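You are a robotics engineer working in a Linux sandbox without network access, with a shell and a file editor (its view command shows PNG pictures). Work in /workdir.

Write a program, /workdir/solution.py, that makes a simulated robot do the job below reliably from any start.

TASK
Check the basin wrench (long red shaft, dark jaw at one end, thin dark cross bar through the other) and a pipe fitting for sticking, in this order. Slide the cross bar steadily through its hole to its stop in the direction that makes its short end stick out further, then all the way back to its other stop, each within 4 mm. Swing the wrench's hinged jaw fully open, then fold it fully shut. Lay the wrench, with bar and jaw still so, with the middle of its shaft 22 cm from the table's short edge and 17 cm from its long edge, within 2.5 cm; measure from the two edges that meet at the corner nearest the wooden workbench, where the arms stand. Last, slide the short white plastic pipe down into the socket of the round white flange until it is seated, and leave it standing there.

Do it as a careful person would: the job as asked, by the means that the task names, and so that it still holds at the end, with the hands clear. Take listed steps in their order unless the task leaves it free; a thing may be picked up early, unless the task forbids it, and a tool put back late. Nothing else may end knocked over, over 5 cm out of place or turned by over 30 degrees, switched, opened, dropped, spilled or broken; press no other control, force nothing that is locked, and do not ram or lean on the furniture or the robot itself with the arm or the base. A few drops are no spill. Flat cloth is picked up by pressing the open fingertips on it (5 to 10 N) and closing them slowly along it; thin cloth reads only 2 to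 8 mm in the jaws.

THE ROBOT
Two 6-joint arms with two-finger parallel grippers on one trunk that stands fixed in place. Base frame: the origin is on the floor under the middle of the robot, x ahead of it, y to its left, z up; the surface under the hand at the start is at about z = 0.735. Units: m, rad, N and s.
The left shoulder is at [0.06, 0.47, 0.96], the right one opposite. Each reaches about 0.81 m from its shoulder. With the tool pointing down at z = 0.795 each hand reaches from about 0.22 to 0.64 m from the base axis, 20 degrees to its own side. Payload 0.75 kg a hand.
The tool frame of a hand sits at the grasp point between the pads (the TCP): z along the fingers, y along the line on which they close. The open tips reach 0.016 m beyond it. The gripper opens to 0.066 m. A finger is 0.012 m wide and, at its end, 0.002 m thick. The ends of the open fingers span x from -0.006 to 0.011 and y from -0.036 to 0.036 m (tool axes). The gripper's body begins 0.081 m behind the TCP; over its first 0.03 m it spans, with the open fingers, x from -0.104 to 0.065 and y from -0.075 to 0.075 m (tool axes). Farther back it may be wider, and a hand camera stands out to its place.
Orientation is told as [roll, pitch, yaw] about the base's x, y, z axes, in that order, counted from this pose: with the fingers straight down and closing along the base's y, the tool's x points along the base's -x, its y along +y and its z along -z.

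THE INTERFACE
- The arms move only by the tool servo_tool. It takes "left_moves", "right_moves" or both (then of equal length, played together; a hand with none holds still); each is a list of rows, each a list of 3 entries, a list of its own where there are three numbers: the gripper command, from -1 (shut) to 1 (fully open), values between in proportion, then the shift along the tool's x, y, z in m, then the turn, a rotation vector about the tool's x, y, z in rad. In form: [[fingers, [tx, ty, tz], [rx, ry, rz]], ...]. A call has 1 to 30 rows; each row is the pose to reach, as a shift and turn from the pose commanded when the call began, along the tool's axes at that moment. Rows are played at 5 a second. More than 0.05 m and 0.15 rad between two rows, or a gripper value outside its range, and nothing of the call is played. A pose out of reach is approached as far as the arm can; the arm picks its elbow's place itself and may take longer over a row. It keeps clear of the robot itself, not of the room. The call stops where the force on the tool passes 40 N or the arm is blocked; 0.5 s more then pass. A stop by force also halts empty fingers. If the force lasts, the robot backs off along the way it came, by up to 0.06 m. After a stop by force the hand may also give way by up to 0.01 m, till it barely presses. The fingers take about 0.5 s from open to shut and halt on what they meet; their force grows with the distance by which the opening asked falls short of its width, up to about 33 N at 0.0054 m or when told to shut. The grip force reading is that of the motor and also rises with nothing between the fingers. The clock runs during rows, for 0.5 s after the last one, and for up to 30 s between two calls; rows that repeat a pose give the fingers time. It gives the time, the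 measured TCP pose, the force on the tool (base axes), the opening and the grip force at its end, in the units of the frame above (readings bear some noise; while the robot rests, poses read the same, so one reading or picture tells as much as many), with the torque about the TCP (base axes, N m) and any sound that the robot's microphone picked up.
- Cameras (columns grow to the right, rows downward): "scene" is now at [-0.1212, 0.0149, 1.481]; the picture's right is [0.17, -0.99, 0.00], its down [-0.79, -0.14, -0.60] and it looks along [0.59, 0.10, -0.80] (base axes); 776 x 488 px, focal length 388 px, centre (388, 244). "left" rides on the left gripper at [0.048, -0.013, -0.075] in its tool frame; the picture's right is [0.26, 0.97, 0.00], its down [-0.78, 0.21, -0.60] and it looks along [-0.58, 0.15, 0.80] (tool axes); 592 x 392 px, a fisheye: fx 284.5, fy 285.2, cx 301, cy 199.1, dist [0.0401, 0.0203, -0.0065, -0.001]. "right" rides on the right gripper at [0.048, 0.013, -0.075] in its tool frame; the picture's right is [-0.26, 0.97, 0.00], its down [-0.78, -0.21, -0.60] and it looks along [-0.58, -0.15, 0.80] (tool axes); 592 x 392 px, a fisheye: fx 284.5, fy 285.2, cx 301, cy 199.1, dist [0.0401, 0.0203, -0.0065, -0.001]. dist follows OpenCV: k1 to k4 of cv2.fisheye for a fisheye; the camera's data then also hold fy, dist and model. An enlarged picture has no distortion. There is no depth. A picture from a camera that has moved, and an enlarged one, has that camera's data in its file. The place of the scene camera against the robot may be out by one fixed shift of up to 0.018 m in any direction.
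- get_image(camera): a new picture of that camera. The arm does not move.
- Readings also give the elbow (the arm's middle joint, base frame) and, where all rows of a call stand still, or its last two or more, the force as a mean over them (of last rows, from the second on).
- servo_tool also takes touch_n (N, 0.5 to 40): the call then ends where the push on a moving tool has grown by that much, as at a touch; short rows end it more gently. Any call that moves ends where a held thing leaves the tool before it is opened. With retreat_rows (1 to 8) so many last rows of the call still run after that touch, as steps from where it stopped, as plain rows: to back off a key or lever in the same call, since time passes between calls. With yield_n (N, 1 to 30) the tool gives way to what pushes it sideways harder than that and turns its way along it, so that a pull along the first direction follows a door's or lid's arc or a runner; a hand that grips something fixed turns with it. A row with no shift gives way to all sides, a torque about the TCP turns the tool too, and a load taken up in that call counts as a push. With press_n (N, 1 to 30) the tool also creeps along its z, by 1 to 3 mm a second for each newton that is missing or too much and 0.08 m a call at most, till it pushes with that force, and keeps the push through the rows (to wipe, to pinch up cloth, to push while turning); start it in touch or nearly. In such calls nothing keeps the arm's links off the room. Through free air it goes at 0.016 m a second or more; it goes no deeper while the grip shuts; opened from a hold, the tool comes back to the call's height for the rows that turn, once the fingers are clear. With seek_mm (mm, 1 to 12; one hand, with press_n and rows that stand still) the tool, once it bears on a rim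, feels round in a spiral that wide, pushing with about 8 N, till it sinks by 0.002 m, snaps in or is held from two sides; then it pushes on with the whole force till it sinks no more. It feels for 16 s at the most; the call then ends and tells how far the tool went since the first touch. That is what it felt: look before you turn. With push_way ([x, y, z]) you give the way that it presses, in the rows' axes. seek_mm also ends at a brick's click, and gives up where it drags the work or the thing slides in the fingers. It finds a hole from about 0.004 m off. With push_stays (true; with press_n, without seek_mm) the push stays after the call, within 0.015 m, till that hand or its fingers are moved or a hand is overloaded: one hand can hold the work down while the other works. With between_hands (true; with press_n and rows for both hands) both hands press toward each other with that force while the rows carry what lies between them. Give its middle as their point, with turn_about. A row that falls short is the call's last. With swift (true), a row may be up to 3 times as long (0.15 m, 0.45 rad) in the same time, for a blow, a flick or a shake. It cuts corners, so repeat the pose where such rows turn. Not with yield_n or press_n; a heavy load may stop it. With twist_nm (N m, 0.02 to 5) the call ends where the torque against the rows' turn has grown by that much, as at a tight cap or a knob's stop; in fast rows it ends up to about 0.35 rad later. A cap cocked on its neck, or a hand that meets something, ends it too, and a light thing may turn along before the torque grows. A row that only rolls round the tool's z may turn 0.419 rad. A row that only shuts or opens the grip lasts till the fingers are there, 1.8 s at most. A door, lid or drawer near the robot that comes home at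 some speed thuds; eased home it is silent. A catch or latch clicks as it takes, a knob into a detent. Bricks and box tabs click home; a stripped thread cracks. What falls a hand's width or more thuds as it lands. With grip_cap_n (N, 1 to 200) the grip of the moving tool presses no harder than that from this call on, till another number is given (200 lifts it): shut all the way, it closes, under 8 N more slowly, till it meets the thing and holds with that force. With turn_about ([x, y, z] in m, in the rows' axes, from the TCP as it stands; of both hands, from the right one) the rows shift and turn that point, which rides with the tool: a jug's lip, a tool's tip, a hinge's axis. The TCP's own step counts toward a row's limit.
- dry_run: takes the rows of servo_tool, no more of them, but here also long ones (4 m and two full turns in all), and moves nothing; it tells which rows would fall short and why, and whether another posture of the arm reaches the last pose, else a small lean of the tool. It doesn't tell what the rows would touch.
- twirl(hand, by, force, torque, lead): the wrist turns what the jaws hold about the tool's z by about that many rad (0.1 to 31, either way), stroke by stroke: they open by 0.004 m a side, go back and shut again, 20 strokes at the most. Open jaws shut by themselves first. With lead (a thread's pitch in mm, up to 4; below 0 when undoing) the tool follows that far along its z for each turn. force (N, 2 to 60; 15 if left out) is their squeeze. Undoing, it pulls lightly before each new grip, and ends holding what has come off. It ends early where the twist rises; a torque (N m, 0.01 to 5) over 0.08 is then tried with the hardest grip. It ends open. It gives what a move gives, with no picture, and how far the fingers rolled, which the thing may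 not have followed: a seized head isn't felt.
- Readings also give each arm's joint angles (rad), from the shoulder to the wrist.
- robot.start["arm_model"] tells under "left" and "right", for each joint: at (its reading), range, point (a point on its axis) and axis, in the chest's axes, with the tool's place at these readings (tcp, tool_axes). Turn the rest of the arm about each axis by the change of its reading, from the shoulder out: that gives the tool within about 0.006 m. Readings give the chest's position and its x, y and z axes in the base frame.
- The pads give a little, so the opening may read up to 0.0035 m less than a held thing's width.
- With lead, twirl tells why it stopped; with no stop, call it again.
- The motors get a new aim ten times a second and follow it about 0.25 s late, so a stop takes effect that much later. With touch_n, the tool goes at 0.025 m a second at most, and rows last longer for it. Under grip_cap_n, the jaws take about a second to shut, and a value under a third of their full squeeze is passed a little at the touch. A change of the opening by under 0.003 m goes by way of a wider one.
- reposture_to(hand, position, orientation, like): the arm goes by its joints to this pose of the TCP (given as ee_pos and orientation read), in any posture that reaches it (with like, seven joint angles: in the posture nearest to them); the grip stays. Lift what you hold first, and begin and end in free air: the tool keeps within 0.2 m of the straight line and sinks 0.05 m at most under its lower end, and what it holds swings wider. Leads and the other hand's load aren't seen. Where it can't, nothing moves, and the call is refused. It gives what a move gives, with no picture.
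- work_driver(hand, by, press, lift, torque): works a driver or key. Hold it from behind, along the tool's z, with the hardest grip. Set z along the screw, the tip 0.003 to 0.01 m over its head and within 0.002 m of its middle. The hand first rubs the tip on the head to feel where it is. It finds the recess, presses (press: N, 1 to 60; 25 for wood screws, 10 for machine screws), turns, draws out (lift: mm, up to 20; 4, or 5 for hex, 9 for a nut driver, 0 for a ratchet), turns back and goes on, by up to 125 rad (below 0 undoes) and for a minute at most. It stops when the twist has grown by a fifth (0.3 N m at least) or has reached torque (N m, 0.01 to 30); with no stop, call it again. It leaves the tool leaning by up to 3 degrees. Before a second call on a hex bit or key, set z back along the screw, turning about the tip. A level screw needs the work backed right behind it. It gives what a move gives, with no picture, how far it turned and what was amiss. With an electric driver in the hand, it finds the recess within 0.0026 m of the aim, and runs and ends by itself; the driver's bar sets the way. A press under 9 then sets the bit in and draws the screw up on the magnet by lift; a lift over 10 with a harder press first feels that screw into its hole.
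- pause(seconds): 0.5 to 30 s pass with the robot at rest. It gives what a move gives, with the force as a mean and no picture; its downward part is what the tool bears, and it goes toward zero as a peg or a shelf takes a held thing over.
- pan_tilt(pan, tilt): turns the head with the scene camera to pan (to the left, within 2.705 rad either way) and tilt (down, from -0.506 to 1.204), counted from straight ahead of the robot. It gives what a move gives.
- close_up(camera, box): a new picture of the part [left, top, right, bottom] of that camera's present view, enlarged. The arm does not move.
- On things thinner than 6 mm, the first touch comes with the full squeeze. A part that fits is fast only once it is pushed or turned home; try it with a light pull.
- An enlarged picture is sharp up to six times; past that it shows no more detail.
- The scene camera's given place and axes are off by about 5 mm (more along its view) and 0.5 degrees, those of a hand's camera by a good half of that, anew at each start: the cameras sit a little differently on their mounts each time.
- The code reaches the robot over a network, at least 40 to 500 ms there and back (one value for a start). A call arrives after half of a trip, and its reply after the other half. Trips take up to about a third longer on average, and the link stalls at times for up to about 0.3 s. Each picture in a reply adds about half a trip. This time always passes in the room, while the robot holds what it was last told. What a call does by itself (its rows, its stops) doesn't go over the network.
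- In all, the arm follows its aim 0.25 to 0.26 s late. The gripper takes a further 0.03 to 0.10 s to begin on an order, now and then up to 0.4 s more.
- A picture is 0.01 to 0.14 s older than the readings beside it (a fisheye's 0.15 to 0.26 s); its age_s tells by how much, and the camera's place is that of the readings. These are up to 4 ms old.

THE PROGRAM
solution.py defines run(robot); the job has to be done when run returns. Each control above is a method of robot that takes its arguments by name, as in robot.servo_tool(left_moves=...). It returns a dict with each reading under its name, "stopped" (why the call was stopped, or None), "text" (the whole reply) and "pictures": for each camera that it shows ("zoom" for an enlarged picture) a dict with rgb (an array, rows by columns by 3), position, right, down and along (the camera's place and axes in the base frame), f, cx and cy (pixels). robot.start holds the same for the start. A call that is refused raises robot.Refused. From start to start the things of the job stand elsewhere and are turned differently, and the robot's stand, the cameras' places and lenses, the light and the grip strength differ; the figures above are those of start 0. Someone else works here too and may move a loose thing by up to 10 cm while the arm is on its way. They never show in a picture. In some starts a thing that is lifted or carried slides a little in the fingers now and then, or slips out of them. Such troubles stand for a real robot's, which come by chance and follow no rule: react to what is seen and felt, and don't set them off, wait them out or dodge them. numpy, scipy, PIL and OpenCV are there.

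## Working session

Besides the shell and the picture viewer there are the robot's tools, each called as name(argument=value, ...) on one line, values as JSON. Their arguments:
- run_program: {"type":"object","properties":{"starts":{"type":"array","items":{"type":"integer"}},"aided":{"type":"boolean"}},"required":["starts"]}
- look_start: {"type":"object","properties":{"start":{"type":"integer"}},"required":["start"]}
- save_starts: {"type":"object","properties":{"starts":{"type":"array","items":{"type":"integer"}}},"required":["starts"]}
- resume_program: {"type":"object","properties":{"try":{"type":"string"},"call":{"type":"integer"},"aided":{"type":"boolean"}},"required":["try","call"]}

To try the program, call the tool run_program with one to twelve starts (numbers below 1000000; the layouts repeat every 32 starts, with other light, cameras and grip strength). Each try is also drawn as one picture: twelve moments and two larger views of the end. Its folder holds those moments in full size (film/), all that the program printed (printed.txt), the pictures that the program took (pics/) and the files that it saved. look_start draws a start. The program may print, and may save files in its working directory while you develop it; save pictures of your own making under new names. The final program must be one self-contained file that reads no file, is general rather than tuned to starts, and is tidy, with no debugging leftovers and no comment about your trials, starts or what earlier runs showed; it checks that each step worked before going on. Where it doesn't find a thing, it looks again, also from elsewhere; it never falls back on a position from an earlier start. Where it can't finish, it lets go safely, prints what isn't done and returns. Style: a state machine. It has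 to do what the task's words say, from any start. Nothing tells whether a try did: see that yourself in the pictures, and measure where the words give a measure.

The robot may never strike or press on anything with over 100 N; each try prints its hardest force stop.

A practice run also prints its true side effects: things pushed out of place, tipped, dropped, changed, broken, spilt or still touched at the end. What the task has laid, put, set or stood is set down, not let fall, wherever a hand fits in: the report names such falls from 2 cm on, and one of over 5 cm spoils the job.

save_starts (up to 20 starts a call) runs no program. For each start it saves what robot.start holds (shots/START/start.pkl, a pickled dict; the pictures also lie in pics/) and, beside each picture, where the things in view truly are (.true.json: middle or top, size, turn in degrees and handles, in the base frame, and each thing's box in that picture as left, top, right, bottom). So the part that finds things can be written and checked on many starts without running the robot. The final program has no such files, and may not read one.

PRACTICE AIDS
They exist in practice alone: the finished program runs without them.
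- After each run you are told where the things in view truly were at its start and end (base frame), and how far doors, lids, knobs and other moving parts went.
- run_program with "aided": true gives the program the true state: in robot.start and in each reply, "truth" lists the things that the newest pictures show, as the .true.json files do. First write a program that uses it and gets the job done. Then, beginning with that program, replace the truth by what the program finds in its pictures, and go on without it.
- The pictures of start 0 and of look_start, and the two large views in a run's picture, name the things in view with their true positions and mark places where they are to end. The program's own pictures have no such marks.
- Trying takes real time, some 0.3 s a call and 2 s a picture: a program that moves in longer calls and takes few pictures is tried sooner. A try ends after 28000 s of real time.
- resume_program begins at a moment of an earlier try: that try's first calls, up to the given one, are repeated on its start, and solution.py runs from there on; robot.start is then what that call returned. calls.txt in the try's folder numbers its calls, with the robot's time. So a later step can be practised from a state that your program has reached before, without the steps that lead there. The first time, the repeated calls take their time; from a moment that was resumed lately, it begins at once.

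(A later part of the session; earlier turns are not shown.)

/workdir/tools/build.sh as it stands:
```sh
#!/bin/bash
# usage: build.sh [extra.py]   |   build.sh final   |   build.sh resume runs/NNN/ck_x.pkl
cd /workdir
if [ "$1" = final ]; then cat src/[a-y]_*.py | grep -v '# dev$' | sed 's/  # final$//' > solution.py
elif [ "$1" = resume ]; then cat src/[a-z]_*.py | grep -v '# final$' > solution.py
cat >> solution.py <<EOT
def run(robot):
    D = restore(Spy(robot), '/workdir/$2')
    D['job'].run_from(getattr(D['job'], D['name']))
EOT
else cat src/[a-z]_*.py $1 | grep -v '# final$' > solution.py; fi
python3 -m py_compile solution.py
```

```bash
cd /workdir && cat src/g_job.py
```

```text
# ---------------------------------------------------------------- the job

CALIBRATION_VIEWS = [(0.24, 0, 0, 0), (0.24, 0.9, -0.3, 0), (0.26, 1.2, -0.2, -0.35), (0.22, 0.3, -0.5, 0.3), (0.28, -0.3, 0, -0.3),
                     (0.24, -1.0, -0.2, 0.3), (0.22, -0.8, -0.4, 0), (0.26, 0, -0.6, 0)]
CAMERA_LIFTS = (0, 0.016, -0.016, 0.032, -0.032)
SLACK = {SLIDE: 0.002, ANGLE: np.radians(3)}
BAR_OVERSHOOT, JAW_OVERSHOOT = 0.011, np.radians(4)
BAR_PRESS, TOUCH = 9.0, 3.5
GOAL_SLACK = 0.016
FLANGE_LEEWAY = 0.04
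PIPE_BOX = (120, 0, 480, 340)
ENTRY_SHORT, ENTRY_STEP, ENTRY_WEAVE, ENTRY_DEPTH = 0.004, 0.002, 0.03, 0.003
TRIES = 7


class Job:
    """A state machine: each state does a piece of work and returns the next state."""

    def __init__(self, robot):
        self.robot = robot
        self.arms = [Arm(robot, side) for side in ('left', 'right')]
        self.bench = Bench(robot)
        self.wrench, self.flange, self.pipe = self.bench.things
        self.planner = Planner(self.bench, [])
        self.steps = {self.slide_bar_out: 'slide the cross bar out to its stop',
                      self.slide_bar_back: 'slide the cross bar back to its other stop',
                      self.swing_jaw: 'swing the jaw open and fold it shut',
                      self.lay_wrench: 'lay the wrench at its place',
                      self.check_wrench: 'check that the bar and the jaw have stayed at their stops',
                      self.seat_pipe: 'seat the pipe in the flange'}
        self.done = set()
        self.visits = collections.Counter()
        self.out = list(self.arms)
        self.in_hand = self.held_pipe = self.socket = None
        self.flange_home = None
        self.pipe_may_stand = False

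    def run(self):
        self.run_from(self.set_up)  # dev
    def run_from(self, state):  # dev
        state = self.set_up  # final
        while state is not None:
            checkpoint(self, state.__name__)  # dev
            self.visits[state] += 1
            if self.visits[state] > TRIES * (4 if state in (self.survey, self.recover) else 1):
                state = self.give_up
            log('==', state.__name__, report(self.robot))  # dev
            try:
                state = state()
                save_kept()  # dev
            except (Trouble, self.robot.Refused) as trouble:
                print('Trouble:', trouble)
                save_kept()  # dev
                state = self.recover

    def next_step(self):
        return next((step for step in self.steps if step not in self.done), self.check_all)

    def finish(self, step):
        self.done.add(step)
        self.planner.tried.clear()

    # ------------------------------------------------------------ states

    def set_up(self):
        """Finds the table, the wrench and its goal; each try looks another way."""
        bench = self.bench
        self.park()
        bench.find_table((0.0, 0.3, -0.3)[(self.visits[self.set_up] - 1) % 3])
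        tiles = bench.tiles()
        if not any(bench.find(self.wrench, bench.lifted(tiles, lift), bench.middles, 0.25) for lift in CAMERA_LIFTS):
            raise Trouble('the wrench is not found')
        bench.find_goal(tiles)
        bench.find(self.flange, tiles, bench.middles, 0.25)
        bench.map_clutter(tiles)
        return self.calibrate

    def calibrate(self):
        """Calibrates the arms that reach the work, and lines them up with the scene camera by the things that both see."""
        bench = self.bench
        for arm in self.arms:
            if arm in self.planner.arms or norm((bench.goal - arm.shoulder)[:2]) > 0.7:
                continue
            marks = [(thing, thing.x) for thing in (self.wrench, self.flange) if bench.confirm(thing)]
            target = (bench.goal + self.wrench.x[:3]) / 2
            poses = [arm.viewpoint(target, *view) for view in CALIBRATION_VIEWS]
            views = [self.look_from(arm, T) for T in poses if T is not None]
            self.park()
            if len(views) < 6 or not arm.calibrate(views):
                raise Trouble('the %s arm could not be calibrated' % arm.side)
            self.line_up(arm, views, [thing for thing, x in marks if bench.confirm(thing) and norm((thing.x - x)[:2]) < 0.003])
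            self.planner.arms.append(arm)
        return self.survey

    def survey(self):
        """Finds where everything lies now, and whether a laid wrench still lies right."""
        bench = self.bench
        self.park()
        tiles = bench.tiles()
        for thing in bench.things:
            if not (thing is self.pipe and self.pipe_may_stand and self.pipe_stands()):
                self.locate(thing, tiles)
        if self.flange_home is None or self.flange_shift() > FLANGE_LEEWAY + STRAY:
            self.flange_home = self.flange.x
        bench.map_clutter(tiles)
        if not self.wrench_lies_right():
            self.done -= {self.lay_wrench, self.check_wrench}
        return self.next_step()

    def slide_bar_out(self):
        return self.slide_bar(self.slide_bar_out, BAR_TRAVEL, BAR_TRAVEL + BAR_OVERSHOOT)

    def slide_bar_back(self):
        return self.slide_bar(self.slide_bar_back, 0.0, -BAR_OVERSHOOT)

    def swing_jaw(self):
        """Swings the jaw to its open stop and back in one grip, for it does not stay open by itself."""
        wrench = self.wrench
        plan = self.plan_with_room(lambda x: self.planner.swinging(x, JAW_TRAVEL + JAW_OVERSHOOT))
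        arm, T = plan.arm, self.grasp(plan)
        self.in_hand = None
        arm.follow(jaw_stroke(wrench.x, T, JAW_TRAVEL + JAW_OVERSHOOT), free=False)
        log('   stroke', arm.width, report(self.robot))  # dev
        wrench.x[ANGLE] = JAW_TRAVEL
        seen = wrench.track([arm.look()]) or self.bench.confirm(wrench)
        wrench.x[ANGLE] = wrap(yaw_of(arm.pose @ inv(plan.hold)) - wrench.x[3])
        log('   open', seen, np.degrees(wrench.x[ANGLE]).round(1), report(self.robot))  # dev
        opened = seen and self.holds(plan) and wrench.x[ANGLE] > JAW_TRAVEL - SLACK[ANGLE]
        arm.follow(jaw_stroke(wrench.x, arm.pose, -JAW_OVERSHOOT), free=False)
        log('   stroke', arm.width, report(self.robot))  # dev
        if self.ends_at(plan, ANGLE, 0.0) and opened:
            self.finish(self.swing_jaw)
        return self.survey

    def lay_wrench(self):
        """Clears the wrench's place of the pipe and the flange, then carries it there."""
        planner, wrench, flange, pipe = self.planner, self.wrench, self.flange, self.pipe
        self.plan_with_room(planner.lifting)
        _, berth = planner.berth(self.flange_home)
        if berth is None:
            raise Trouble('the wrench cannot be carried to its place')
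        log('berth', round(_, 2), ((berth[:2] - self.bench.goal[:2]) * 1000).round(), np.degrees(berth[3]).round())  # dev
        taken = wrench.discs(berth) + [0, 0, 0, 0.006]
        moves = [(wrench, berth)]
        if disc_gap(flange.discs(top=False), taken) < -0.002:
            moves.insert(0, (flange, self.flange_place(taken, pipe)[1]))
            taken = np.vstack([taken, flange.discs(moves[0][1])])
        if disc_gap(pipe.discs(top=False), taken) < 0.002:
            moves.insert(0, (pipe, self.pipe_place(taken)[1]))
        for thing, target in moves:
            self.carry(thing, target)
        self.finish(self.lay_wrench)
        return self.survey

    def check_wrench(self):
        """Makes sure that the bar and the jaw have stayed at their stops."""
        wrench = self.wrench
        for j, step, point in ((SLIDE, self.slide_bar_back, (-0.115, -0.005, 0)), (ANGLE, self.swing_jaw, (0.13, -0.01, 0))):
            slack = SLACK[j] * (1.0 if self.visits[self.check_wrench] < 3 else 1.5)
            if not (wrench.seen[j] and wrench.x[j] < slack):
                self.inspect(apply(wrench.pose, point), j)
            if wrench.x[j] > slack:
                self.done -= {step, self.lay_wrench}
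        if self.lay_wrench in self.done:
            self.finish(self.check_wrench)
        return self.next_step()

    def seat_pipe(self):
        """Takes up the pipe, from a better place if need be, and turns it upright by the socket.
        A flange that has left its place is first put back, where that is easy."""
        planner, pipe = self.planner, self.pipe
        if self.flange_shift() > FLANGE_LEEWAY + 0.006:
            cost, place = self.flange_place(NO_DISCS)
            if cost < 2.0:
                self.carry(self.flange, place)
        plan = planner.seating_cost()(pipe.x)
        if plan.cost > 2.0:
            cost, place = self.pipe_place(NO_DISCS)
            if cost < 1.5 * (plan.cost - 1):
                self.carry(pipe, place)
                return self.seat_pipe
        arm = plan.arm
        self.grasp(plan)
        _, T = planner.seat(arm, plan.hold)
        self.held_pipe, self.socket = held_frame(inv(plan.hold), T), self.flange.x[:3]
        arm.go(self.over(arm.pose), 0.007)
        self.pipe_may_stand = True
        self.turn_pipe(arm, past_socket(T))
        return self.find_socket

    def find_socket(self):
        """Looks at the held pipe, and at the socket past it."""
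        arm = self.in_hand[0].arm
        arm.go(past_socket(self.hung(arm, PLATE_TOP)), 0.006)
        view = arm.look(PIPE_BOX)
        keep('held', [view], G=self.held_pipe, tool=arm.pose, socket=self.socket, mount=arm.mount)  # dev
        self.sight_pipe(arm, view)
        self.socket = self.sight_socket(arm, view, 1.25)
        log('   off', ((self.pipe_end(arm) - self.socket - Z * BOSS_TOP) * 1000).round(1), report(self.robot).split('|', 3)[-1])  # dev
        keep('insert', [view], G=self.held_pipe, tool=arm.pose, socket=self.socket, mount=arm.mount, first=True)  # dev
        return self.enter_socket

    def enter_socket(self):
        """Dips the low edge of the tilted pipe into the socket, and weaves on toward the far wall till the whole end drops in."""
        arm = self.in_hand[0].arm
        for height in (0.015, 0.007, 0.003, 0):
            arm.go(self.hung(arm, BOSS_TOP + height, ENTRY_TILT, ENTRY_SHORT), 0.004, free=height > 0.005)
        for stage in range(5):
            arm.follow([self.hung(arm, BOSS_TOP - ENTRY_DEPTH - 0.0008 * s, ENTRY_TILT, ENTRY_SHORT - s * ENTRY_STEP)
                        @ frame(turn(Z * ENTRY_WEAVE * np.sin(2 * np.pi * s))) for s in stage + np.linspace(0, 1, 9)], free=False)
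            log('   weave', ((self.pipe_end(arm) - self.socket - Z * BOSS_TOP) * 1000).round(1), report(self.robot).split('|', 3)[-1])  # dev
            if self.pipe_end(arm)[2] < self.socket[2] + BOSS_TOP - ENTRY_DEPTH:
                break
        self.socket = np.r_[self.pipe_end(arm)[:2], self.socket[2]]
        return self.push_home

    def push_home(self):
        """Sets the pipe upright, slides it down till it bears on its seat, and lets go."""
        arm = self.in_hand[0].arm
        arm.go(self.hung(arm, BOSS_TOP - 0.01), 0.002, free=False)
        for height, push, slack in ((BOSS_TOP - 0.014, 0, 0.007), (PLATE_TOP, 0.005, 0.005)):
            T = self.hung(arm, height)
            arm.go(raised(T, -push), 0.002, free=False)
            log('   in', (gap(T, arm.pose) * 1000).round(1), report(self.robot))  # dev
            if arm.pose[2, 3] > T[2, 3] + slack:
                arm.go(raised(arm.pose, 0.04), 0.004)
                return self.find_socket
        socket = self.sight_socket(arm, arm.look(PIPE_BOX), 1.1)
        if norm((socket - self.pipe_end(arm))[:2]) > 0.008:
            raise Trouble('the pipe is not in the socket')
        self.flange.x = np.r_[socket[:2], self.flange.x[2:]]
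        self.let_go(arm, 0.045, -arm.pose[:3, 2])
        arm.go(raised(arm.pose, 0.07))
        return self.check_all

    def check_all(self):
        """With the hands clear, makes sure that everything holds."""
        self.park()
        if not self.pipe_stands():
            raise Trouble('the pipe is not seated')
        if not (self.bench.confirm(self.wrench) and self.wrench_lies_right()):
            raise Trouble('the wrench is not at its place')
        print('The job is done.')

    def recover(self):
        self.free_hands()
        if self.bench.goal is None:
            return self.set_up
        return self.survey if self.visits[self.survey] else self.calibrate

    def give_up(self):
        try:
            self.free_hands()
            self.park()
        except (Trouble, self.robot.Refused) as trouble:
            print('Trouble:', trouble)
        print('Not done:', '; '.join(text for step, text in self.steps.items() if step not in self.done) or 'the last check')

    # ------------------------------------------------------------ looking

    def look_from(self, arm, T):
        self.bring(arm, T)
        return arm.look()

    def line_up(self, arm, views, things):
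        """Shifts and turns an arm's frame so that it has these things where the scene camera has them."""
        for thing in things:
            keep('track', views, name=thing.name, x=thing.x, radius=0.06)  # dev
            seen = thing.in_depth(views, 0.06)
            if seen is not None:
                arm.base = flat_frame(*thing.x[:3], thing.x[3] - seen[3]) @ frame(p=-seen[:3])
                log('lined up', arm.side, thing.name, ((thing.x - seen)[:4] * 1000).round(1))  # dev
                return
        raise Trouble('the %s arm could not be lined up with the scene camera' % arm.side)

    def locate(self, thing, tiles):
        """Looks for a thing with the scene camera, then with the hands' all over the table within reach, from its last place outward.
        A faint sighting counts only where there is no clear one."""
        bench, views, middles = self.bench, [], []
        if bench.confirm(thing) or (bench.find(thing, tiles, bench.middles, 0.25) and bench.confirm(thing)):
            return
        last = thing.x[:3]
        targets = [last] * thing.placed + [bench.goal + (dx, dy, 0) for dx in (-0.17, 0, 0.17) for dy in np.arange(-2, 3) * 0.17]
        for target in sorted(targets, key=lambda p: norm((p - last)[:2])):
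            arm = min(self.planner.arms, key=lambda a: norm(a.shoulder - target))
            T = arm.viewpoint(target, 0.25) if bench.table.inside(target) > -0.03 else None
            if T is not None:
                views, middles = views + [self.look_from(arm, T)], middles + [target]
                if bench.find(thing, views[-1:], [target], 0.14, 0.1):
                    return
        thing.placed = bench.find(thing, views, middles, 0.14)
        if not thing.placed:
            raise Trouble('the %s is not found' % thing.name)

    def inspect(self, point, j):
        """Measures the bar or the jaw from close by."""
        wrench = self.wrench
        options = [(arm.cost([T]) + (arm not in self.out), arm, T) for arm in self.planner.arms for yaw in (0, 0.7, -0.7)
                   for T in [arm.viewpoint(point, 0.19, yaw)] if T is not None]
        for _, arm, T in sorted(options, key=first_of)[:3]:
            if wrench.track([self.look_from(arm, T)]) and wrench.seen[j]:
                return
        raise Trouble('the wrench is unclear')

    def others(self, thing):
        """The other things that lie on the table."""
        standing = self.pipe if self.seat_pipe in self.done else None
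        return [other for other in self.bench.things if other not in (thing, standing)]

    def strays(self, plan):
        """Those things beside the one in hand that have left their places, with where they are seen now."""
        view = plan.arm.look()
        return [(other, x) for other in self.others(plan.thing) for x in [self.bench.new_place(other, view)] if x is not None]

    def wrench_lies_right(self):
        log('off goal', ((self.wrench.x[:2] - self.bench.goal[:2]) * 1000).round(1))  # dev
        return norm(self.wrench.x[:2] - self.bench.goal[:2]) < GOAL_SLACK and not self.bench.on_flange(self.wrench.x)

    def flange_shift(self):
        return norm((self.flange.x - self.flange_home)[:2])

    def pipe_stands(self):
        """Tells, and keeps in mind, whether the scene camera shows the pipe seated."""
        flange = self.flange
        view = self.bench.look(flange.x, 0.14)
        keep('stands', [view], x=flange.x)  # dev
        self.done.discard(self.seat_pipe)
        for dx, dy in itertools.product((0, -0.006, 0.006), repeat=2):
            fit = Fit([view], STANDING, standing_poses, np.r_[flange.x[:2] + (dx, dy), 0, 0, 0], STANDING_SPREAD, flange.reaches)
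            log('   stands', (fit.x * 1000).round(1), [round(float(fit.support(b)), 2) for b in range(3)])  # dev
            if fit.support(0) > 0.5 and fit.support(2) > 0.85 and abs(fit.x[2]) < 0.003:
                self.done.add(self.seat_pipe)
                self.pipe.x = np.r_[fit.x[:2], self.pipe.x[2:]]
                return True
        return False

    # ------------------------------------------------------------ moving

    def bring(self, arm, T):
        """Takes an empty hand to a pose, with the other arm out of the way."""
        self.park(but=arm)
        far = arm not in self.out
        self.out = [arm]
        arm.travel(T, 0.22 if far else 0.14 if self.pipe_may_stand else TALL_CLUTTER + 0.005)

    def park(self, but=None):
        for arm in [arm for arm in self.out if arm is not but]:
            arm.travel(frame(DOWN, (0.3, np.sign(arm.shoulder[1]) * 0.55, 1.05)), 0.25)
            self.out.remove(arm)

    def approach(self, plan):
        """Hovers over a grip till the hand's camera shows that the thing lies still under it. Gives the grip's pose.
        Where the picture is burnt out, the scene camera is believed."""
        if plan.arm is None:
            raise Trouble('no hand can take a grip that is needed')
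        arm, thing = plan.arm, plan.thing
        T = thing.poses(thing.x)[plan.part] @ plan.hold
        log('plan', thing.name, plan.part, round(plan.cost, 2), arm.side, np.degrees(arm.joint_path([T])[0]).round())  # dev
        self.planner.tried.append((arm, T))
        for _ in range(5):
            view = self.look_from(arm, raised(T, HOVER))
            if not thing.track([view]) and not thing.lost_in_glare(view):
                thing.missed()
                raise Trouble('the %s is not where it was' % thing.name)
            last, T = T, thing.poses(thing.x)[plan.part] @ plan.hold
            if norm(gap(last, T)[:3]) < 0.005:
                return T
        thing.missed()
        raise Trouble('the %s does not lie still' % thing.name)

    def grasp(self, plan):
        """Comes down on a grip, eases off the table if the fingertips bear on it, and shuts them. Gives the pose of the grip as taken."""
        arm, T = plan.arm, self.approach(plan)
        arm.grip(plan.grip.opening)
        arm.go(raised(T, 0.03))
        bearings = []
        for height in (0.02, 0.01, 0):
            bearings.append(arm.bearing)
            arm.go(raised(T, height), 0.005, free=height > 0)
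            if arm.pose[2, 3] - T[2, 3] > height + 0.003:
                arm.go(raised(T, height - 0.001), free=False)
            log('   down', (gap(raised(T, height), arm.pose) * 1000).round(1))  # dev
            if arm.pose[2, 3] - T[2, 3] > height + 0.0045:
                raise Trouble('the fingers came down on something')
        if arm.bearing > np.mean(bearings) + TOUCH:
            log('   touch', bearings, arm.bearing)  # dev
            arm.go(raised(T, arm.pose[2, 3] - T[2, 3] + 0.0015))
        arm.grip(0)
        log('   held', arm.width, (gap(T, arm.pose) * 1000).round(1), report(self.robot))  # dev
        if not self.holds(plan):
            plan.thing.missed()
            raise Trouble('the fingers missed the %s' % plan.thing.name)
        if self.strays(plan):
            self.planner.tried.pop()
            raise Trouble('something near the %s has been moved' % plan.thing.name)
        self.in_hand = plan, raised(T, arm.pose[2, 3] - T[2, 3])
        return self.in_hand[1]

    def let_go(self, arm, opening, way=Z):
        arm.relax()
        arm.grip(opening)
        self.in_hand = None
        arm.go(shifted(arm.pose, way * HOVER), 0.012)
        arm.grip(OPEN)

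    def holds(self, plan):
        return abs(plan.arm.width - plan.grip.width) < 0.004

    def slide_bar(self, step, stop, beyond):
        """Slides the bar against a stop in one even stroke, pressing it down lightly so that the wrench stays put."""
        wrench = self.wrench
        plan = self.plan_with_room(lambda x: self.planner.sliding(x, beyond))
        T = self.grasp(plan)
        self.in_hand = None
        pressed = raised(T, -plan.arm.give(BAR_PRESS))
        log('   press', round(plan.arm.give(BAR_PRESS) * 1000, 1))  # dev
        plan.arm.follow([pressed] * 2 + bar_stroke(wrench.x, pressed, beyond), free=False)
        log('   stroke', (gap(bar_stroke(wrench.x, T, beyond)[-1], plan.arm.pose) * 1000).round(1), plan.arm.width, report(self.robot))  # dev
        if self.ends_at(plan, SLIDE, stop):
            self.finish(step)
        return self.next_step()

    def ends_at(self, plan, j, stop):
        """Lets go of the bar or the jaw, and tells whether it is seen at this stop."""
        wrench, point = self.wrench, plan.arm.pose[:3, 3]
        wrench.x[j] = stop
        self.let_go(plan.arm, plan.grip.opening)
        if not (wrench.track([plan.arm.look()]) and wrench.seen[j]):
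            self.inspect(point, j)
        return (wrench.x[j] > stop - SLACK[j]) if stop else (wrench.x[j] < SLACK[j])

    def plan_with_room(self, plan_at):
        """The plan for some work on the wrench. Where that is cramped, it is first carried to a better place, well off its goal."""
        wrench, planner = self.wrench, self.planner
        plan = plan_at(wrench.x)
        if plan.cost > 1.8:
            options = [x for x in planner.places(wrench, wrench.x, 0.2, 0.02, 0.7) if norm(x[:2] - self.bench.goal[:2]) > 0.045]
            cost, place = planner.free_place(wrench, options, NO_DISCS, lambda x: plan_at(x).cost,
                                             lambda x: 0.4 * planner.swinging(x, JAW_TRAVEL).cost, lambda x: 0.3 * planner.lifting(x).cost)
            log('room', round(plan.cost, 2), round(cost, 2), place)  # dev
            if cost < plan.cost - 0.2:
                self.carry(wrench, place)
                return plan_at(wrench.x)
        return plan

    def flange_place(self, avoid, *but):
        options = self.planner.places(self.flange, self.flange_home, FLANGE_LEEWAY, 0.004, 0)
        return self.planner.free_place(self.flange, options, avoid, but=but, margin=0, home=self.flange_home)

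    def pipe_place(self, avoid):
        seating = self.planner.seating_cost()
        options = self.planner.places(self.pipe, self.pipe.x, 0.26, 0.02, 1.5)
        return self.planner.free_place(self.pipe, options, avoid, lambda x: seating(x).cost)

    def carry(self, thing, target):
        """Carries a thing low over the table and sets it down."""
        if target is None:
            raise Trouble('there is no place for the %s' % thing.name)
        plan = self.planner.carrying(thing, target)
        arm, T = plan.arm, self.grasp(plan)
        _, lift = self.planner.passage(thing, target, self.planner.passages(thing, target), arm, T)
        way = carried(thing, target, T, 0.01 if lift else 0.004, 0.05)
        E = way[-1]
        if lift:
            arm.weight = thing.weight
            arm.go(raised(T, LOW_LIFT), 0.005)
            log('   lifted', lift, (gap(raised(T, LOW_LIFT), arm.pose) * 1000).round(1), report(self.robot))  # dev
            if arm.pose[2, 3] < T[2, 3] + LOW_LIFT / 2:
                arm.strength = arm.moment(arm.q + arm.zero, thing.weight) - 0.4
                raise Trouble('the %s is too heavy at this reach' % thing.name)
            arm.go(raised(T, lift), 0.006)
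        arm.follow([raised(P, lift) for P in way], free=lift > 0)
        log('   carried', (gap(raised(E, lift), arm.pose) * 1000).round(1), arm.width, report(self.robot))  # dev
        if not self.holds(plan):
            raise Trouble('the %s has slipped in the fingers' % thing.name)
        if norm(gap(raised(E, lift), arm.pose)[:2]) > 0.012:
            self.planner.blocked.append((thing, lift))
            raise Trouble('the %s caught on something' % thing.name)
        if lift and any(disc_gap(thing.discs(target, top=False), other.discs(x)) < -0.002 for other, x in self.strays(plan)):
            arm.go(raised(E, BOSS_LIFT), 0.006)
            raise Trouble('something has come to lie in the place for the %s' % thing.name)
        self.in_hand = plan, E
        arm.go(raised(E, min(lift, 0.007)), 0.004, free=lift > 0)
        arm.go(raised(E, -0.002), 0.0025, free=False)
        log('   set', (gap(E, arm.pose) * 1000).round(1), report(self.robot))  # dev
        self.let_go(arm, plan.grip.opening)
        thing.x = np.r_[target[:4], thing.x[4:]]
        if not thing.track([arm.look()]):
            raise Trouble('the %s is not where it was set down' % thing.name)

    def over(self, T):
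        """The pose above a grip of the lying pipe from which it can be turned upright."""
        return raised(T, max(0.035, self.bench.headroom(apply(T @ self.held_pipe, PIPE_SKIN)).max()))

    def turn_pipe(self, arm, T):
        arm.travel(T, 0.045, apply(self.held_pipe, PIPE_SKIN), self.bench.headroom)

    def pipe_end(self, arm):
        return apply(arm.pose @ self.held_pipe, X * PIPE_LENGTH / 2)

    def hung(self, arm, height, tilt=0.0, short=0.0):
        """The tool's pose at which the held pipe's lower end is at this height over the flange's origin.
        The pipe may lean away from the hand, and its end fall short of the middle."""
        T, ahead = arm.pose, heading(arm.pose)
        T = frame(turn(np.cross(Z, ahead) * tilt) @ turn(np.cross((T @ self.held_pipe)[:3, 0], -Z)) @ T[:3, :3], T[:3, 3])
        return shifted(T, self.socket + Z * height - ahead * short - apply(T @ self.held_pipe, X * PIPE_LENGTH / 2))

    def sight_pipe(self, arm, view):
        """Corrects the pipe's pose in the tool's frame. The pads centre it, but it may have slid or tipped between them."""
        view = copy.copy(view)
        view.pose, view.features = arm.mount, edge_features(view.rgb, 0.5)

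        def poses(x):
            return [swung(self.held_pipe, PADS, Y * x[3]) @ frame(turn(Z * x[4]), x[:3])]

        def fit(along, tilt, play):
            return Fit([view], Pipe.bodies, poses, [along, 0, 0, tilt, 0], [0.003, 0.0006, 0.002, play, 0.01], FINE_REACHES[1:])

        firm = [fit(along, 0, 0) for along in np.arange(-7, 8) * 0.002]
        tipped = [fit(along, tilt, 0.03) for along in np.arange(-4, 5) * 0.003 for tilt in np.linspace(-0.65, 0.65, 14)]
        best = max(firm + tipped, key=lambda f: f.support() - 0.4 * min(abs(f.x[3]), 0.3) - 3 * abs(f.x[0]))
        log('   pipe', (best.x * 1000).round(1), round(float(best.support()), 2))  # dev
        if best.support() < 0.55 or not self.holds(self.in_hand[0]):
            raise Trouble('the pipe is not in the fingers as it should be')
        self.held_pipe = poses(best.x * [1, 0, 1, 1, 0])[0]
        if abs(best.x[3]) > 0.3:
            raise Trouble('the pipe has tipped in the fingers')

    def sight_socket(self, arm, view, least):
        """The flange's place, as this hand sees it past the pipe. Its plate and its boss must have this much support together."""
        flange, pipe_pose = self.flange, view.pose @ inv(arm.mount) @ self.held_pipe
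        fit = max((Fit([view], flange.bodies + [Pipe.bodies[0][:1]], lambda x: flange.poses(np.r_[x, 0]) + [pipe_pose],
                       self.socket + (dx, dy, 0), (0.005, 0.005, 0.002), FINE_REACHES)
                   for dx, dy in itertools.product(np.arange(-2, 3) * 0.005, repeat=2)), key=lambda f: f.support(0) + f.support(1))
        log('   socket', ((fit.x - self.socket) * 1000).round(1), [round(float(fit.support(b)), 2) for b in range(2)])  # dev
        if fit.support(0) + fit.support(1) < least:
            raise Trouble('the flange is not where it was')
        return fit.x

    def free_hands(self):
        """Sets down what a hand holds, opens the fingers and lifts them clear."""
        held, self.in_hand = self.in_hand, None
        if held is not None and held[0].arm.width > held[0].grip.width - 0.004:
            plan, T = held
            arm = plan.arm
            if plan.thing is self.pipe and (arm.pose @ inv(plan.hold))[2, 2] < 0.8:
                arm.go(raised(arm.pose, 0.04), 0.005)
                self.turn_pipe(arm, self.over(T))
            arm.go(raised(T, max(0.0, arm.pose[2, 3] - T[2, 3])), 0.01)
            arm.go(T, 0.003, free=False)
        for arm in self.out:
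            if arm.fingers < 1:
                self.let_go(arm, max(arm.width + 0.015, 0.03))


def held_frame(G, T):
    """The held pipe's pose in the tool's frame, with +x toward the end that is down at the tool's pose T, and y along the tool's."""
    axis = G[:3, 0] * -np.sign((T @ G)[2, 0])
    return frame(np.array([axis, Y, np.cross(axis, Y)]).T, G[:3, 3])


def run(robot):
    robot = Spy(robot)  # dev
    Job(robot).run()
```

```bash
cd /workdir && grep -h "   pipe " runs/0[78]*/out.txt | awk '{print $NF}' | sort -n | uniq -c | head -40; grep -h "   pipe " runs/0[78]*/out.txt | wc -l; cat src/c_arm.py
```

```text
      1 0.74
      1 0.77
      4 0.85
      1 0.88
      2 0.89
      4 0.9
      6 0.91
      3 0.92
      1 0.93
      8 0.94
      3 0.95
     17 0.96
      7 0.97
     18 0.98
      3 0.99
79
# ---------------------------------------------------------------- the arms

JOINTS = [0, 1, 3, 4, 5, 6]
OPEN = 0.066
TIP = 0.016
PADS = np.array([0.004, 0, TIP / 2])
FINGERTIPS = np.array([[0.004, -OPEN / 2, TIP], [0.004, OPEN / 2, TIP]])
WEDGE = np.array([(0.0086, 0, TIP), (-0.0012, 0, TIP), (0.0086, 0.0014, TIP), (0.0133, 0.002, -0.008),
                  (0.0133, 0.0124, -0.008), (-0.0093, 0.002, -0.008), (-0.0093, 0.0124, -0.008)])
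KNUCKLE = np.array([(x, y, -0.04) for x in (-0.019, 0.019) for y in (0.004, 0.03)])
FINGERS = [[((WEDGE + Y * OPEN / 2) * [1, side, 1], DARK, 0.0005) for side in (-1, 1)]]
HAND_BODY = np.array([(x, y, z) for x in (-0.104, -0.02, 0.065) for y in (-0.075, 0, 0.075) for z in (-0.081, -0.125)]
                     + [(x, y, -0.23) for x in (-0.05, 0.05) for y in (-0.05, 0.05)])
HAND_OUTLINE = np.vstack([HAND_BODY] + [np.linspace((0.012, 0.038, TIP), (0.03, 0.075, -0.081), 12) * [x, y, 1]
                                        for x in (-1, 1) for y in (-1, 1)])
STAND_FRONT, STAND_TOP = 0.17, 0.835
TALL_CLUTTER = 0.07
SHOULDER_STRENGTH, COMPLIANCE = 17.2, 0.003
TRUST = np.array([0.6, 0.6, 0.6, 0.3, 0.3, 0.3])


class Chain:
    """The kinematics of one arm."""

    def __init__(self, model, chest):
        self.at = np.array(model['at'])[JOINTS]
        self.range = np.array(model['range'])[JOINTS]
        self.points = apply(chest, np.array(model['point'])[JOINTS])
        self.axes = unit(np.array(model['axis'])[JOINTS]) @ chest[:3, :3].T
        self.tool = chest @ frame(nearest_rotation(np.array(model['tool_axes']).T), model['tcp'])
        T, J, points = self.forward(np.zeros(6))
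        self.home = T, points, J[3:].T

    def forward(self, q):
        """The tool's pose, the Jacobian and the joints' places."""
        T = np.eye(4)
        points, axes = np.empty((2, 6, 3))
        for j, (a, p, d) in enumerate(zip(self.axes, self.points, q - self.at)):
            points[j], axes[j] = T[:3, :3] @ p + T[:3, 3], T[:3, :3] @ a
            R = turn(a * d)
            T = T @ frame(R, p - R @ p)
        T = T @ self.tool
        return T, np.vstack([np.cross(axes, T[:3, 3] - points).T, axes.T]), points

    def pose(self, q):
        return self.forward(q)[0]

    def posture(self, T):
        """The joint angles that reach T with the elbow up and the wrist bent forward, or None."""
        home, points, axes = self.home
        shoulder, out = points[1], np.cross(axes[1], Z)
        upper, fore = points[2] - shoulder, points[4] - points[2]
        wrist = apply(T @ inv(home), points[4]) - shoulder
        a, b, c = norm(upper), norm(fore), norm(wrist)
        if not abs(a - b) < c < a + b:
            return None
        lean = np.arctan2(norm(wrist[:2]), wrist[2])
        q1 = np.arctan2(np.cross(out, wrist) @ axes[0], out @ wrist)
        q2 = lean - np.arccos((a * a + c * c - b * b) / (2 * a * c)) - np.arctan2(upper @ out, upper[2])
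        q3 = lean + np.arccos((b * b + c * c - a * a) / (2 * b * c)) - np.arctan2(fore @ out, fore[2]) - q2
        basis = np.array([axes[3], axes[4], np.cross(axes[3], axes[4])])
        M = basis @ (turn(axes[0] * q1) @ turn(axes[1] * (q2 + q3))).T @ T[:3, :3] @ home[:3, :3].T @ basis.T
        q4, q5 = np.arctan2(M[1, 0], -M[2, 0]), np.arctan2(np.hypot(M[1, 0], M[2, 0]), M[0, 0])
        q6 = np.arctan2(M[0, 1], M[0, 2]) * np.sign(axes[3] @ axes[5])
        return np.array([q1, q2, q3, q4, q5, q6])

    def margin(self, q):
        return np.minimum(q - self.range[:, 0], self.range[:, 1] - q).min()


class Arm:
    """One arm. Poses are true ones: the joints' zero errors are taken out, and their friction is aimed past."""

    def __init__(self, robot, side):
        self.robot, self.side = robot, side
        start = robot.start
        chest = frame(nearest_rotation(np.array(start['chest axes']).T), start['chest position'])
        self.chain = Chain(start['arm_model'][side], chest)
        self.shoulder = self.chain.points[1]
        self.base, self.zero = np.eye(4), np.zeros(6)
        self.fingers, self.weight, self.strength = 1.0, 0.0, SHOULDER_STRENGTH
        self.read(start)
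        self.mount = self.told_mount = inv(self.chain.pose(self.q)) @ View(start['pictures'][side]).told
        self.blind = None
        self.aim = self.q + self.lags(self.q).mean(0)

    def read(self, reply):
        side = self.side
        R = Rotation.from_euler('xyz', reply[side + '_orientation']).as_matrix() @ DOWN
        self.q = self.joints_at(frame(R, reply[side + '_ee_pos']), np.array(reply[side + '_joint angles'])[JOINTS])
        self.width = reply[side + '_grip_width']
        self.bearing = reply[side + '_force'][2]
        self.stopped = reply.get('stopped') or ('it fell short' if 'out of reach' in reply.get('text', '') else None)

    def joints_at(self, T, near):
        A, J, _ = self.chain.forward(near)
        weight = np.array([5.0, 5, 5, 1, 1, 1])
        J = J * weight[:, None]
        return near + np.linalg.solve(J.T @ J + 0.003 * np.eye(6), J.T @ (gap(A, T) * weight))

    @property
    def pose(self):
        return self.base @ self.chain.pose(self.q + self.zero)

    def azimuth(self, point):
        return np.arctan2(point[1] - self.shoulder[1], point[0] - self.shoulder[0])

    def lags(self, q):
        """How far the aim must lie from each joint to move it down, and to move it up its range."""
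        T, J, points = self.chain.forward(q)
        reach = 0.5 * (norm((points[4] - points[1])[:2]) + norm((T[:3, 3] - points[1])[:2]))
        return np.array([[-0.003, -0.010 - 0.06 * reach, -0.0115, -0.0015, -0.003, -0.0015],
                         [0.003, 0.002, 0.001, 0.0015, 0.003, 0.0015]]) + np.outer([0.008, COMPLIANCE], J[2] * self.weight)

    def give(self, force):
        """How far the tool must be sent beyond what it touches to press down with this force."""
        return force * COMPLIANCE * (self.chain.forward(self.q)[1][2] ** 2).sum()

    def play(self, aims, fingers=None):
        """Sends joint aims as rows."""
        fingers = self.fingers if fingers is None else float(fingers)
        for k in range(0, len(aims), 30):
            back = inv(self.chain.pose(self.aim))
            steps = [back @ self.chain.pose(a) for a in aims[k:k + 30]]
            rows = [[fingers, D[:3, 3].tolist(), rotvec(D[:3, :3]).tolist()] for D in steps]
            self.read(self.robot.servo_tool(**{self.side + '_moves': rows}))
            self.fingers, self.aim = fingers, aims[k + len(rows) - 1]
            if self.stopped:
                self.aim = self.q.copy()
                raise Trouble('the %s arm was stopped: %s' % (self.side, self.stopped))

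    def run_joints(self, path, free=True):
        """Runs through true joint angles. In free air, where the arm ends tells where its aim lies."""
        aim, aims = self.aim, []
        held, way = self.q.copy(), np.zeros(6)
        for q in np.array(path) - self.zero:
            low, high = self.lags(q)
            moves = np.abs(q - held) > 0.001
            way = np.where(moves, np.sign(q - held), way)
            held = np.where(moves, q, held)
            target = np.where(moves, q + np.where(way > 0, high, low), aim)
            g = gap(self.chain.pose(aim), self.chain.pose(target))
            n = int(max(1, np.ceil(norm(g[:3]) / 0.045), np.ceil(norm(g[3:]) / 0.135)))
            aims += list(np.linspace(aim, target, n + 1)[1:])
            aim = target
        before = self.q, self.aim  # dev
        self.play(aims + [aim])
        keep('move', [], side=self.side, q0=before[0], aim0=before[1], aims=np.array(aims), path=np.array(path) - self.zero, q=self.q, way=way, free=free, width=self.width)  # dev
        if free:
            low, high = self.lags(self.q)
            self.aim = self.aim + (way != 0) * TRUST * (self.q + np.where(way > 0, high, low) - self.aim)

    def relax(self):
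        """Stops pushing on or holding up whatever the hand is at."""
        self.weight = 0.0
        self.play(list(np.linspace(self.aim, self.q + self.lags(self.q).mean(0), 3)[1:]))

    def room(self, T):
        """How far the hand keeps from the robot's stand and the arm's own foot."""
        points = apply(T, HAND_OUTLINE)
        stand = np.maximum(points[:, 0] - STAND_FRONT, points[:, 2] - STAND_TOP)
        return min(stand.min(), norm((points - self.shoulder)[:, :2]).min() - 0.14)

    def strain(self, q):
        """Grows as a posture nears a joint's end, a straight elbow or wrist, or the stand; infinite where it is no good."""
        slack = np.array([(self.chain.margin(q - self.zero) - 0.03) / 0.25, (q[2] - 0.8) / 0.55,
                          (q[4] - 0.2) / 0.35, (self.room(self.chain.pose(q)) - 0.005) / 0.02])
        return np.inf if slack.min() < 0 else (np.maximum(0, 1 - slack) ** 2).sum()

    def joint_path(self, poses, start=None):
        """True joint angles for poses in a row, or None if the arm cannot run through them. A joint may fall a little short at its end."""
        path, back, last = [], inv(self.base), start
        for T in poses:
            q = self.chain.posture(back @ T)
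            if q is None:
                return None
            near = self.zero if last is None else last
            q = near + wrap(q - near)
            if self.chain.margin(q - self.zero) < -0.06 or (last is not None and np.abs(q - last).max() > 2.0):
                return None
            last = np.clip(q - self.zero, *(self.chain.range + [0.01, -0.01]).T) + self.zero
            path.append(last)
        return path

    def cost(self, poses):
        """How awkward it is to run through these poses; infinite if it cannot be done."""
        path = self.joint_path(poses)
        return np.inf if path is None else max(map(self.strain, path))

    def moment(self, q, weight):
        """The torque that the arm and its load put on the shoulder."""
        T, _, points = self.chain.forward(q)
        return norm((np.array([points[2], points[4], T[:3, 3]]) - points[1])[:, :2]) @ [12, 18, 4.5 + weight]

    def can_carry(self, poses, weight):
        """Whether the shoulder is strong enough to rise wherever these poses ask it to."""
        path = self.joint_path(poses)
        return path is not None and all(b[1] >= a[1] or self.moment(a, weight) < self.strength for a, b in zip(path, path[1:]))

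    def travel(self, T, height, load=np.zeros((0, 3)), headroom=lambda points: 0):
        """Goes to T by turning the joints evenly. On the way the shoulder lifts the fingers and their load (points in the
        tool's frame) to a height above the table, or to the headroom where that is more, and the hand's body over the tall things."""
        def clearance(q):
            pose = self.base @ self.chain.pose(q)
            tips, body, whole = (apply(pose, np.vstack(parts)) - Z * TABLE for parts in ([FINGERTIPS, load], [HAND_BODY], [HAND_OUTLINE, load]))
            return np.array([tips[:, 2].min(), body[:, 2].min(), (whole[:, 2] - headroom(whole)).min(), self.room(self.chain.pose(q))])

        goal = self.joint_path([T])
        if goal is None:
            raise Trouble('a pose is out of the %s arm\'s reach' % self.side)
        start, end = self.q + self.zero, goal[0]
        distance = max(norm(gap(self.pose, T)[:3]) / 0.033, norm(end - start) / 0.13)
        n = int(distance * (1.5 if len(load) else 1)) + 3
        ease = (1 - np.cos(np.linspace(0, np.pi, n + 1)[1:])) / 4 + np.linspace(0, 0.5, n + 1)[1:]
        path = start + np.outer(ease, end - start)
        first, last = clearance(start), clearance(end)
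        for i, q in enumerate(path[:-1], 1):
            least = np.min([[height, max(height, TALL_CLUTTER + 0.005), 0, 0.035], first + 0.025 * i, last + 0.025 * (n - i)], 0)
            while (clearance(q) < least).any() and q[1] > -0.8:
                q[1] -= 0.005
        self.run_joints(path)

    def follow(self, poses, free=True):
        path = self.joint_path(poses, self.q + self.zero)
        if path is None:
            raise Trouble('a pose is out of the %s arm\'s reach' % self.side)
        self.run_joints(path, free)

    def go(self, T, step=0.015, free=True):
        self.follow(between(self.pose, T, step, step * 4 + 0.02), free)

    def grip(self, opening):
        """Sets the fingers; 0 shuts them hard."""
        self.play([self.aim] * 4, np.clip(2 * opening / OPEN - 1, -1, 1))

    def look(self, box=(60, 0, 540, 330)):
        view = View(self.robot.close_up(camera=self.side, box=list(box))['pictures']['zoom'])
        view.joints = self.joints_at(view.told @ inv(self.told_mount), self.q)
        self.place(view)
        view.blind = self.blind if self.fingers > 0.9 else self.finger_mask(view)
        return view

    def place(self, view):
        view.pose = self.base @ self.chain.pose(view.joints + self.zero) @ self.mount

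    def finger_mask(self, view):
        mask = np.zeros(view.rgb.shape[:2], np.uint8)
        for side in (-1, 1):
            corners = apply(view.pose @ inv(self.mount), (np.vstack([WEDGE, KNUCKLE]) + Y * self.width / 2) * [1, side, 1])
            cv2.fillConvexPoly(mask, cv2.convexHull(view.project(corners).astype(np.int32)), 1)
        dark = view.rgb.mean(2) < 0.35 * view.white.mean()
        return cv2.dilate(cv2.dilate(mask, np.ones((13, 13))) * dark, np.ones((7, 7))) > 0

    def viewpoint(self, target, distance, yaw=0.0, pitch=0.0, roll=0.0):
        """A good pose to look at a target from, near the one asked for, or None. The yaw counts from straight out."""
        options = []
        for lean, short in itertools.product((0, -0.15, 0.15, -0.3, -0.45), (0, 0.05, 0.1)):
            out = turn(Z * self.azimuth(target))
            R = out @ turn(Y * lean) @ turn(Z * yaw) @ turn(Y * pitch) @ turn(X * roll) @ DOWN
            sight = self.mount[:3, 3] + self.mount[:3, :3] @ unit([0, -0.35, 1]) * distance
            T = frame(R, target - out @ X * short - R @ sight)
            if apply(T, np.vstack([FINGERTIPS, HAND_BODY]))[:, 2].min() > TABLE + 0.085:
                options.append((self.cost([T]) + 0.5 * abs(lean) + 3 * short, T))
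        cost, T = min(options, key=first_of, default=(np.inf, None))
        return T if np.isfinite(cost) else None

    def calibrate(self, views):
        """Finds the joints' zero errors and the camera's seat from points that the views share. Tells whether it could."""
        grey = np.array([cv2.cvtColor(v.rgb, cv2.COLOR_RGB2GRAY) for v in views])
        dark = cv2.morphologyEx((grey.max(0) < 75).astype(np.uint8), cv2.MORPH_OPEN, np.ones((3, 3)))
        patches = cv2.connectedComponents(cv2.dilate(dark, np.ones((13, 13))))[1]
        self.blind = np.isin(patches, patches[-1]) & (patches > 0)
        sift, equalise = cv2.SIFT_create(1500, contrastThreshold=0.008), cv2.createCLAHE(3, (6, 6))
        found = [sift.detectAndCompute(equalise.apply(g), (~self.blind).astype(np.uint8)) for g in grey]
        pairs = []
        for i, j in itertools.combinations(range(len(views)), 2):
            a, b = shared_points(found[i], found[j], views[i])
            pairs += [(i, j, *u, *v) for u, v in zip(views[i].local_ray(a), views[j].local_ray(b))]
        if len(pairs) < 200:
            return False
        pairs = np.array(pairs)
        first, second = pairs[:, :2].T.astype(int)
        tips = self.seen_fingertips(views)
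        spread = np.array([0.001, 0.003, 0.01, 0.1, 0.1, 0.2, 0.004, 0.004, 0.004, 0.005, 0.005, 0.005])

        def misses(x):
            mount = nudged(self.told_mount, x[6:])
            T = np.array([self.chain.pose(v.joints + x[:6]) @ mount for v in views])
            a = np.einsum('nij,nj->ni', T[first, :3, :3], pairs[:, 2:5])
            b = np.einsum('nij,nj->ni', T[second, :3, :3], pairs[:, 5:8])
            stride = T[second, :3, 3] - T[first, :3, 3]
            na, nb = np.cross(stride, a), np.cross(stride, b)
            pixels = (na * b).sum(1) / np.hypot(norm(na), norm(nb)) * views[0].f
            pixels = np.sign(pixels) * softness * np.sqrt(np.log1p((pixels / softness) ** 2))
            seat = [] if tips is None else (apply(mount, tips) - FINGERTIPS).ravel() / 0.0003
            return np.r_[pixels, seat, 2 * x / spread]

        x = np.zeros(12)
        for softness in (20, 4, 1):
            fit = least_squares(misses, x, x_scale=spread)
            x = fit.x
        log('calibrated', self.side, len(views), len(pairs), tips is not None, np.degrees(x[:6]).round(2), (x[6:9] * 1000).round(1), np.degrees(x[9:]).round(2), np.median(np.abs(fit.fun)).round(2))  # dev
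        if tips is None or np.median(np.abs(fit.fun)) > 0.5:
            return False
        self.base, self.zero, self.mount = np.eye(4), x[:6], nudged(self.told_mount, x[6:])
        for view in views:
            view.blind = self.blind
            self.place(view)
        return True

    def seen_fingertips(self, views):
        """The open fingertips in the camera's frame, from each pixel's brightest moment; None if they are unclear."""
        view = copy.copy(views[0])
        view.rgb = np.max([v.rgb for v in views], 0)
        view.pose, view.features = self.told_mount, None
        view.blind = np.min([norm(view.pixels() - uv) for uv in view.project(FINGERTIPS)], 0) > view.f / 6

        def poses(x):
            return [frame(turn(Z * x[3]), x[:3])]

        fit = Fit([view], FINGERS, poses, np.zeros(4), [0.005, 0.005, 0.005, 0.007], (0.012, 0.006, 0.003, 0.001))
        return view.local(apply(poses(fit.x)[0], FINGERTIPS)) if fit.support() > 0.7 else None


def shared_points(first, second, view):
    """The pixels of two pictures that show the same points."""
    none = np.zeros((2, 0, 2))
    if min(len(first[0]), len(second[0])) < 15:
        return none
    good = [a for a, b in cv2.BFMatcher().knnMatch(first[1], second[1], k=2) if a.distance < 0.75 * b.distance]
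    if len(good) < 15:
        return none
    a = np.array([first[0][m.queryIdx].pt for m in good])
    b = np.array([second[0][m.trainIdx].pt for m in good])
    K = np.array([[view.f, 0, view.centre[0]], [0, view.f, view.centre[1]], [0, 0, 1]])
    ok = cv2.findEssentialMat(a, b, K, cv2.RANSAC, 0.999, 0.8)[1]
    if ok is None or ok.sum() < 12:
        return none
    keep = np.flatnonzero(ok)[::max(1, int(ok.sum()) // 80)]
    return a[keep], b[keep]
```

```bash
cd /workdir && grep "   pipe " runs/0[4-8]*/out.txt | awk '{if ($NF<0.85) print}' | head -40; grep -h "   pipe " runs/0[4-8]*/out.txt | wc -l; grep -h "Trouble" runs/0[78]*/out.txt runs/0[78]*/printed.txt | sort | uniq -c | sort -rn | head -30
```

```text
runs/045_start72/out.txt:   pipe [ 1.3 -0.1  0.2  5.8  6.1] 0.79
runs/045_start77/out.txt:   pipe [-1.1 -0.3 -0.5  0.   6. ] 0.84
runs/048_start101/out.txt:   pipe [   1.8   -0.    -1.7 -144.    11.6] 0.84
runs/048_start102/out.txt:   pipe [ 1.1 -0.4  1.5  0.  -6.2] 0.84
runs/048_start98/out.txt:   pipe [  0.   -0.5  -1.3  27.  -17.5] 0.82
runs/054_start216/out.txt:   pipe [  1.7  -1.1  -1.1 -16.9 -10.7] 0.7
runs/055_start222/out.txt:   pipe [ -3.3  -0.1  -1.    0.  -29.6] 0.63
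runs/055_start222/out.txt:   pipe [ -1.7  -0.2  -3.1 -69.8  -8.8] 0.64
runs/058_start280/out.txt:   pipe [-2.  -0.2  0.9 -0.3 -2.4] 0.8
runs/059_start276/out.txt:   pipe [  1.4   0.3   0.5   0.  -11.6] 0.64
runs/063_start389/out.txt:   pipe [  1.8  -0.    2.2 -24.   -5.8] 0.68
runs/067_start418/out.txt:   pipe [  0.5  -0.6  -0.4  -0.1 -24.1] 0.84
runs/068_start436/out.txt:   pipe [-7.6  0.4  0.4  0.   7.8] 0.55
runs/068_start437/out.txt:   pipe [ 1.6 -0.4  0.4  0.  -8.6] 0.81
runs/072_start440/out.txt:   pipe [-0.  -0.1  1.2 -5.3 -6. ] 0.74
runs/076_start124/out.txt:   pipe [ -0.2  -0.7  -0.2   0.  -37.3] 0.77
201
     30 Trouble: the basin wrench is not where it was
     13 Trouble: the white pipe is not where it was
     10 Trouble: something near the basin wrench has been moved
      9 Trouble: the fingers missed the basin wrench
      6 Trouble: the white pipe does not lie still
      4 Trouble: the pipe has tipped in the fingers
      2 Trouble: the white pipe has been moved
      2 Trouble: the left arm was stopped: stopped in row 5 (left hand): the force on the tool passed its limit at 40 N (the readings are from after the stop); the commanded pose is now the measured one
      2 Trouble: the left arm was stopped: stopped in row 10 (left hand): the held thing left the tool; the commanded pose is now the measured one
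      2 Trouble: the left arm was stopped: stopped in row 1 (left hand): the held thing left the tool; the commanded pose is now the measured one
      2 Trouble: the left arm could not be calibrated
      2 Trouble: the basin wrench has been moved
      2 Trouble: something near the white pipe has been moved
      2 Trouble: something has come to lie in the place for the basin wrench
      1 Trouble: the wrench is unclear
      1 Trouble: the pipe is not in the fingers as it should be
      1 Trouble: the left arm was stopped: stopped in row 2 (left hand): the held thing left the tool; the commanded pose is now the measured one
```

```bash
cd /workdir && tools/build.sh final && cmp solution.py scratch/final_v15.py && echo identical && python3 tools/unused.py; grep -n "open(\|pickle\|truth\|# dev\|log(" solution.py | head
```

```text
identical
unused {}
undefined ['trouble']
local unused merit {'view'}
local unused adopt {'views'}
local unused merit {'view'}
local unused on_table {'yaws'}
191     L = np.log(cv2.GaussianBlur(rgb.astype(np.float32), (0, 0), 1.0) + 6)
476         """How far the hand keeps from the robot's stand and the arm's own foot."""
611             pixels = np.sign(pixels) * softness * np.sqrt(np.log1p((pixels / softness) ** 2))
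655     keep = np.flatnonzero(ok)[::max(1, int(ok.sum()) // 80)]
656     return a[keep], b[keep]
723         L = np.log(rgb + 6.0) - np.log(white + 6.0)
898         L = np.log(rgb + 6.0) - np.log(white + 6.0)
963         dimness = np.log(view.white + 6).mean() / BRIGHT_SLOPE - np.median(light.max(1))
1019         L = np.log(rgb + 6.0) - np.log(white + 6.0)
1159             L = (np.log(rgb + 6.0) - np.log(view.white + 6.0)).astype(np.float32)
1192         """How far discs (x, y, the height of their bottom, radius) keep from the clutter."""
1204         """How far points must keep over the table to pass the tall things; it falls off steeply beside them."""
1569             marks = [(thing, thing.x) for thing in (self.wrench, self.flange) if bench.confirm(thing)]
1576             self.line_up(arm, views, [thing for thing, x in marks if bench.confirm(thing) and norm((thing.x - x)[:2]) < 0.003])
1796         """Tells, and keeps in mind, whether the scene camera shows the pipe seated."""
longest line 144
191:    L = np.log(cv2.GaussianBlur(rgb.astype(np.float32), (0, 0), 1.0) + 6)
723:        L = np.log(rgb + 6.0) - np.log(white + 6.0)
898:        L = np.log(rgb + 6.0) - np.log(white + 6.0)
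963:        dimness = np.log(view.white + 6).mean() / BRIGHT_SLOPE - np.median(light.max(1))
1019:        L = np.log(rgb + 6.0) - np.log(white + 6.0)
1159:            L = (np.log(rgb + 6.0) - np.log(view.white + 6.0)).astype(np.float32)
```

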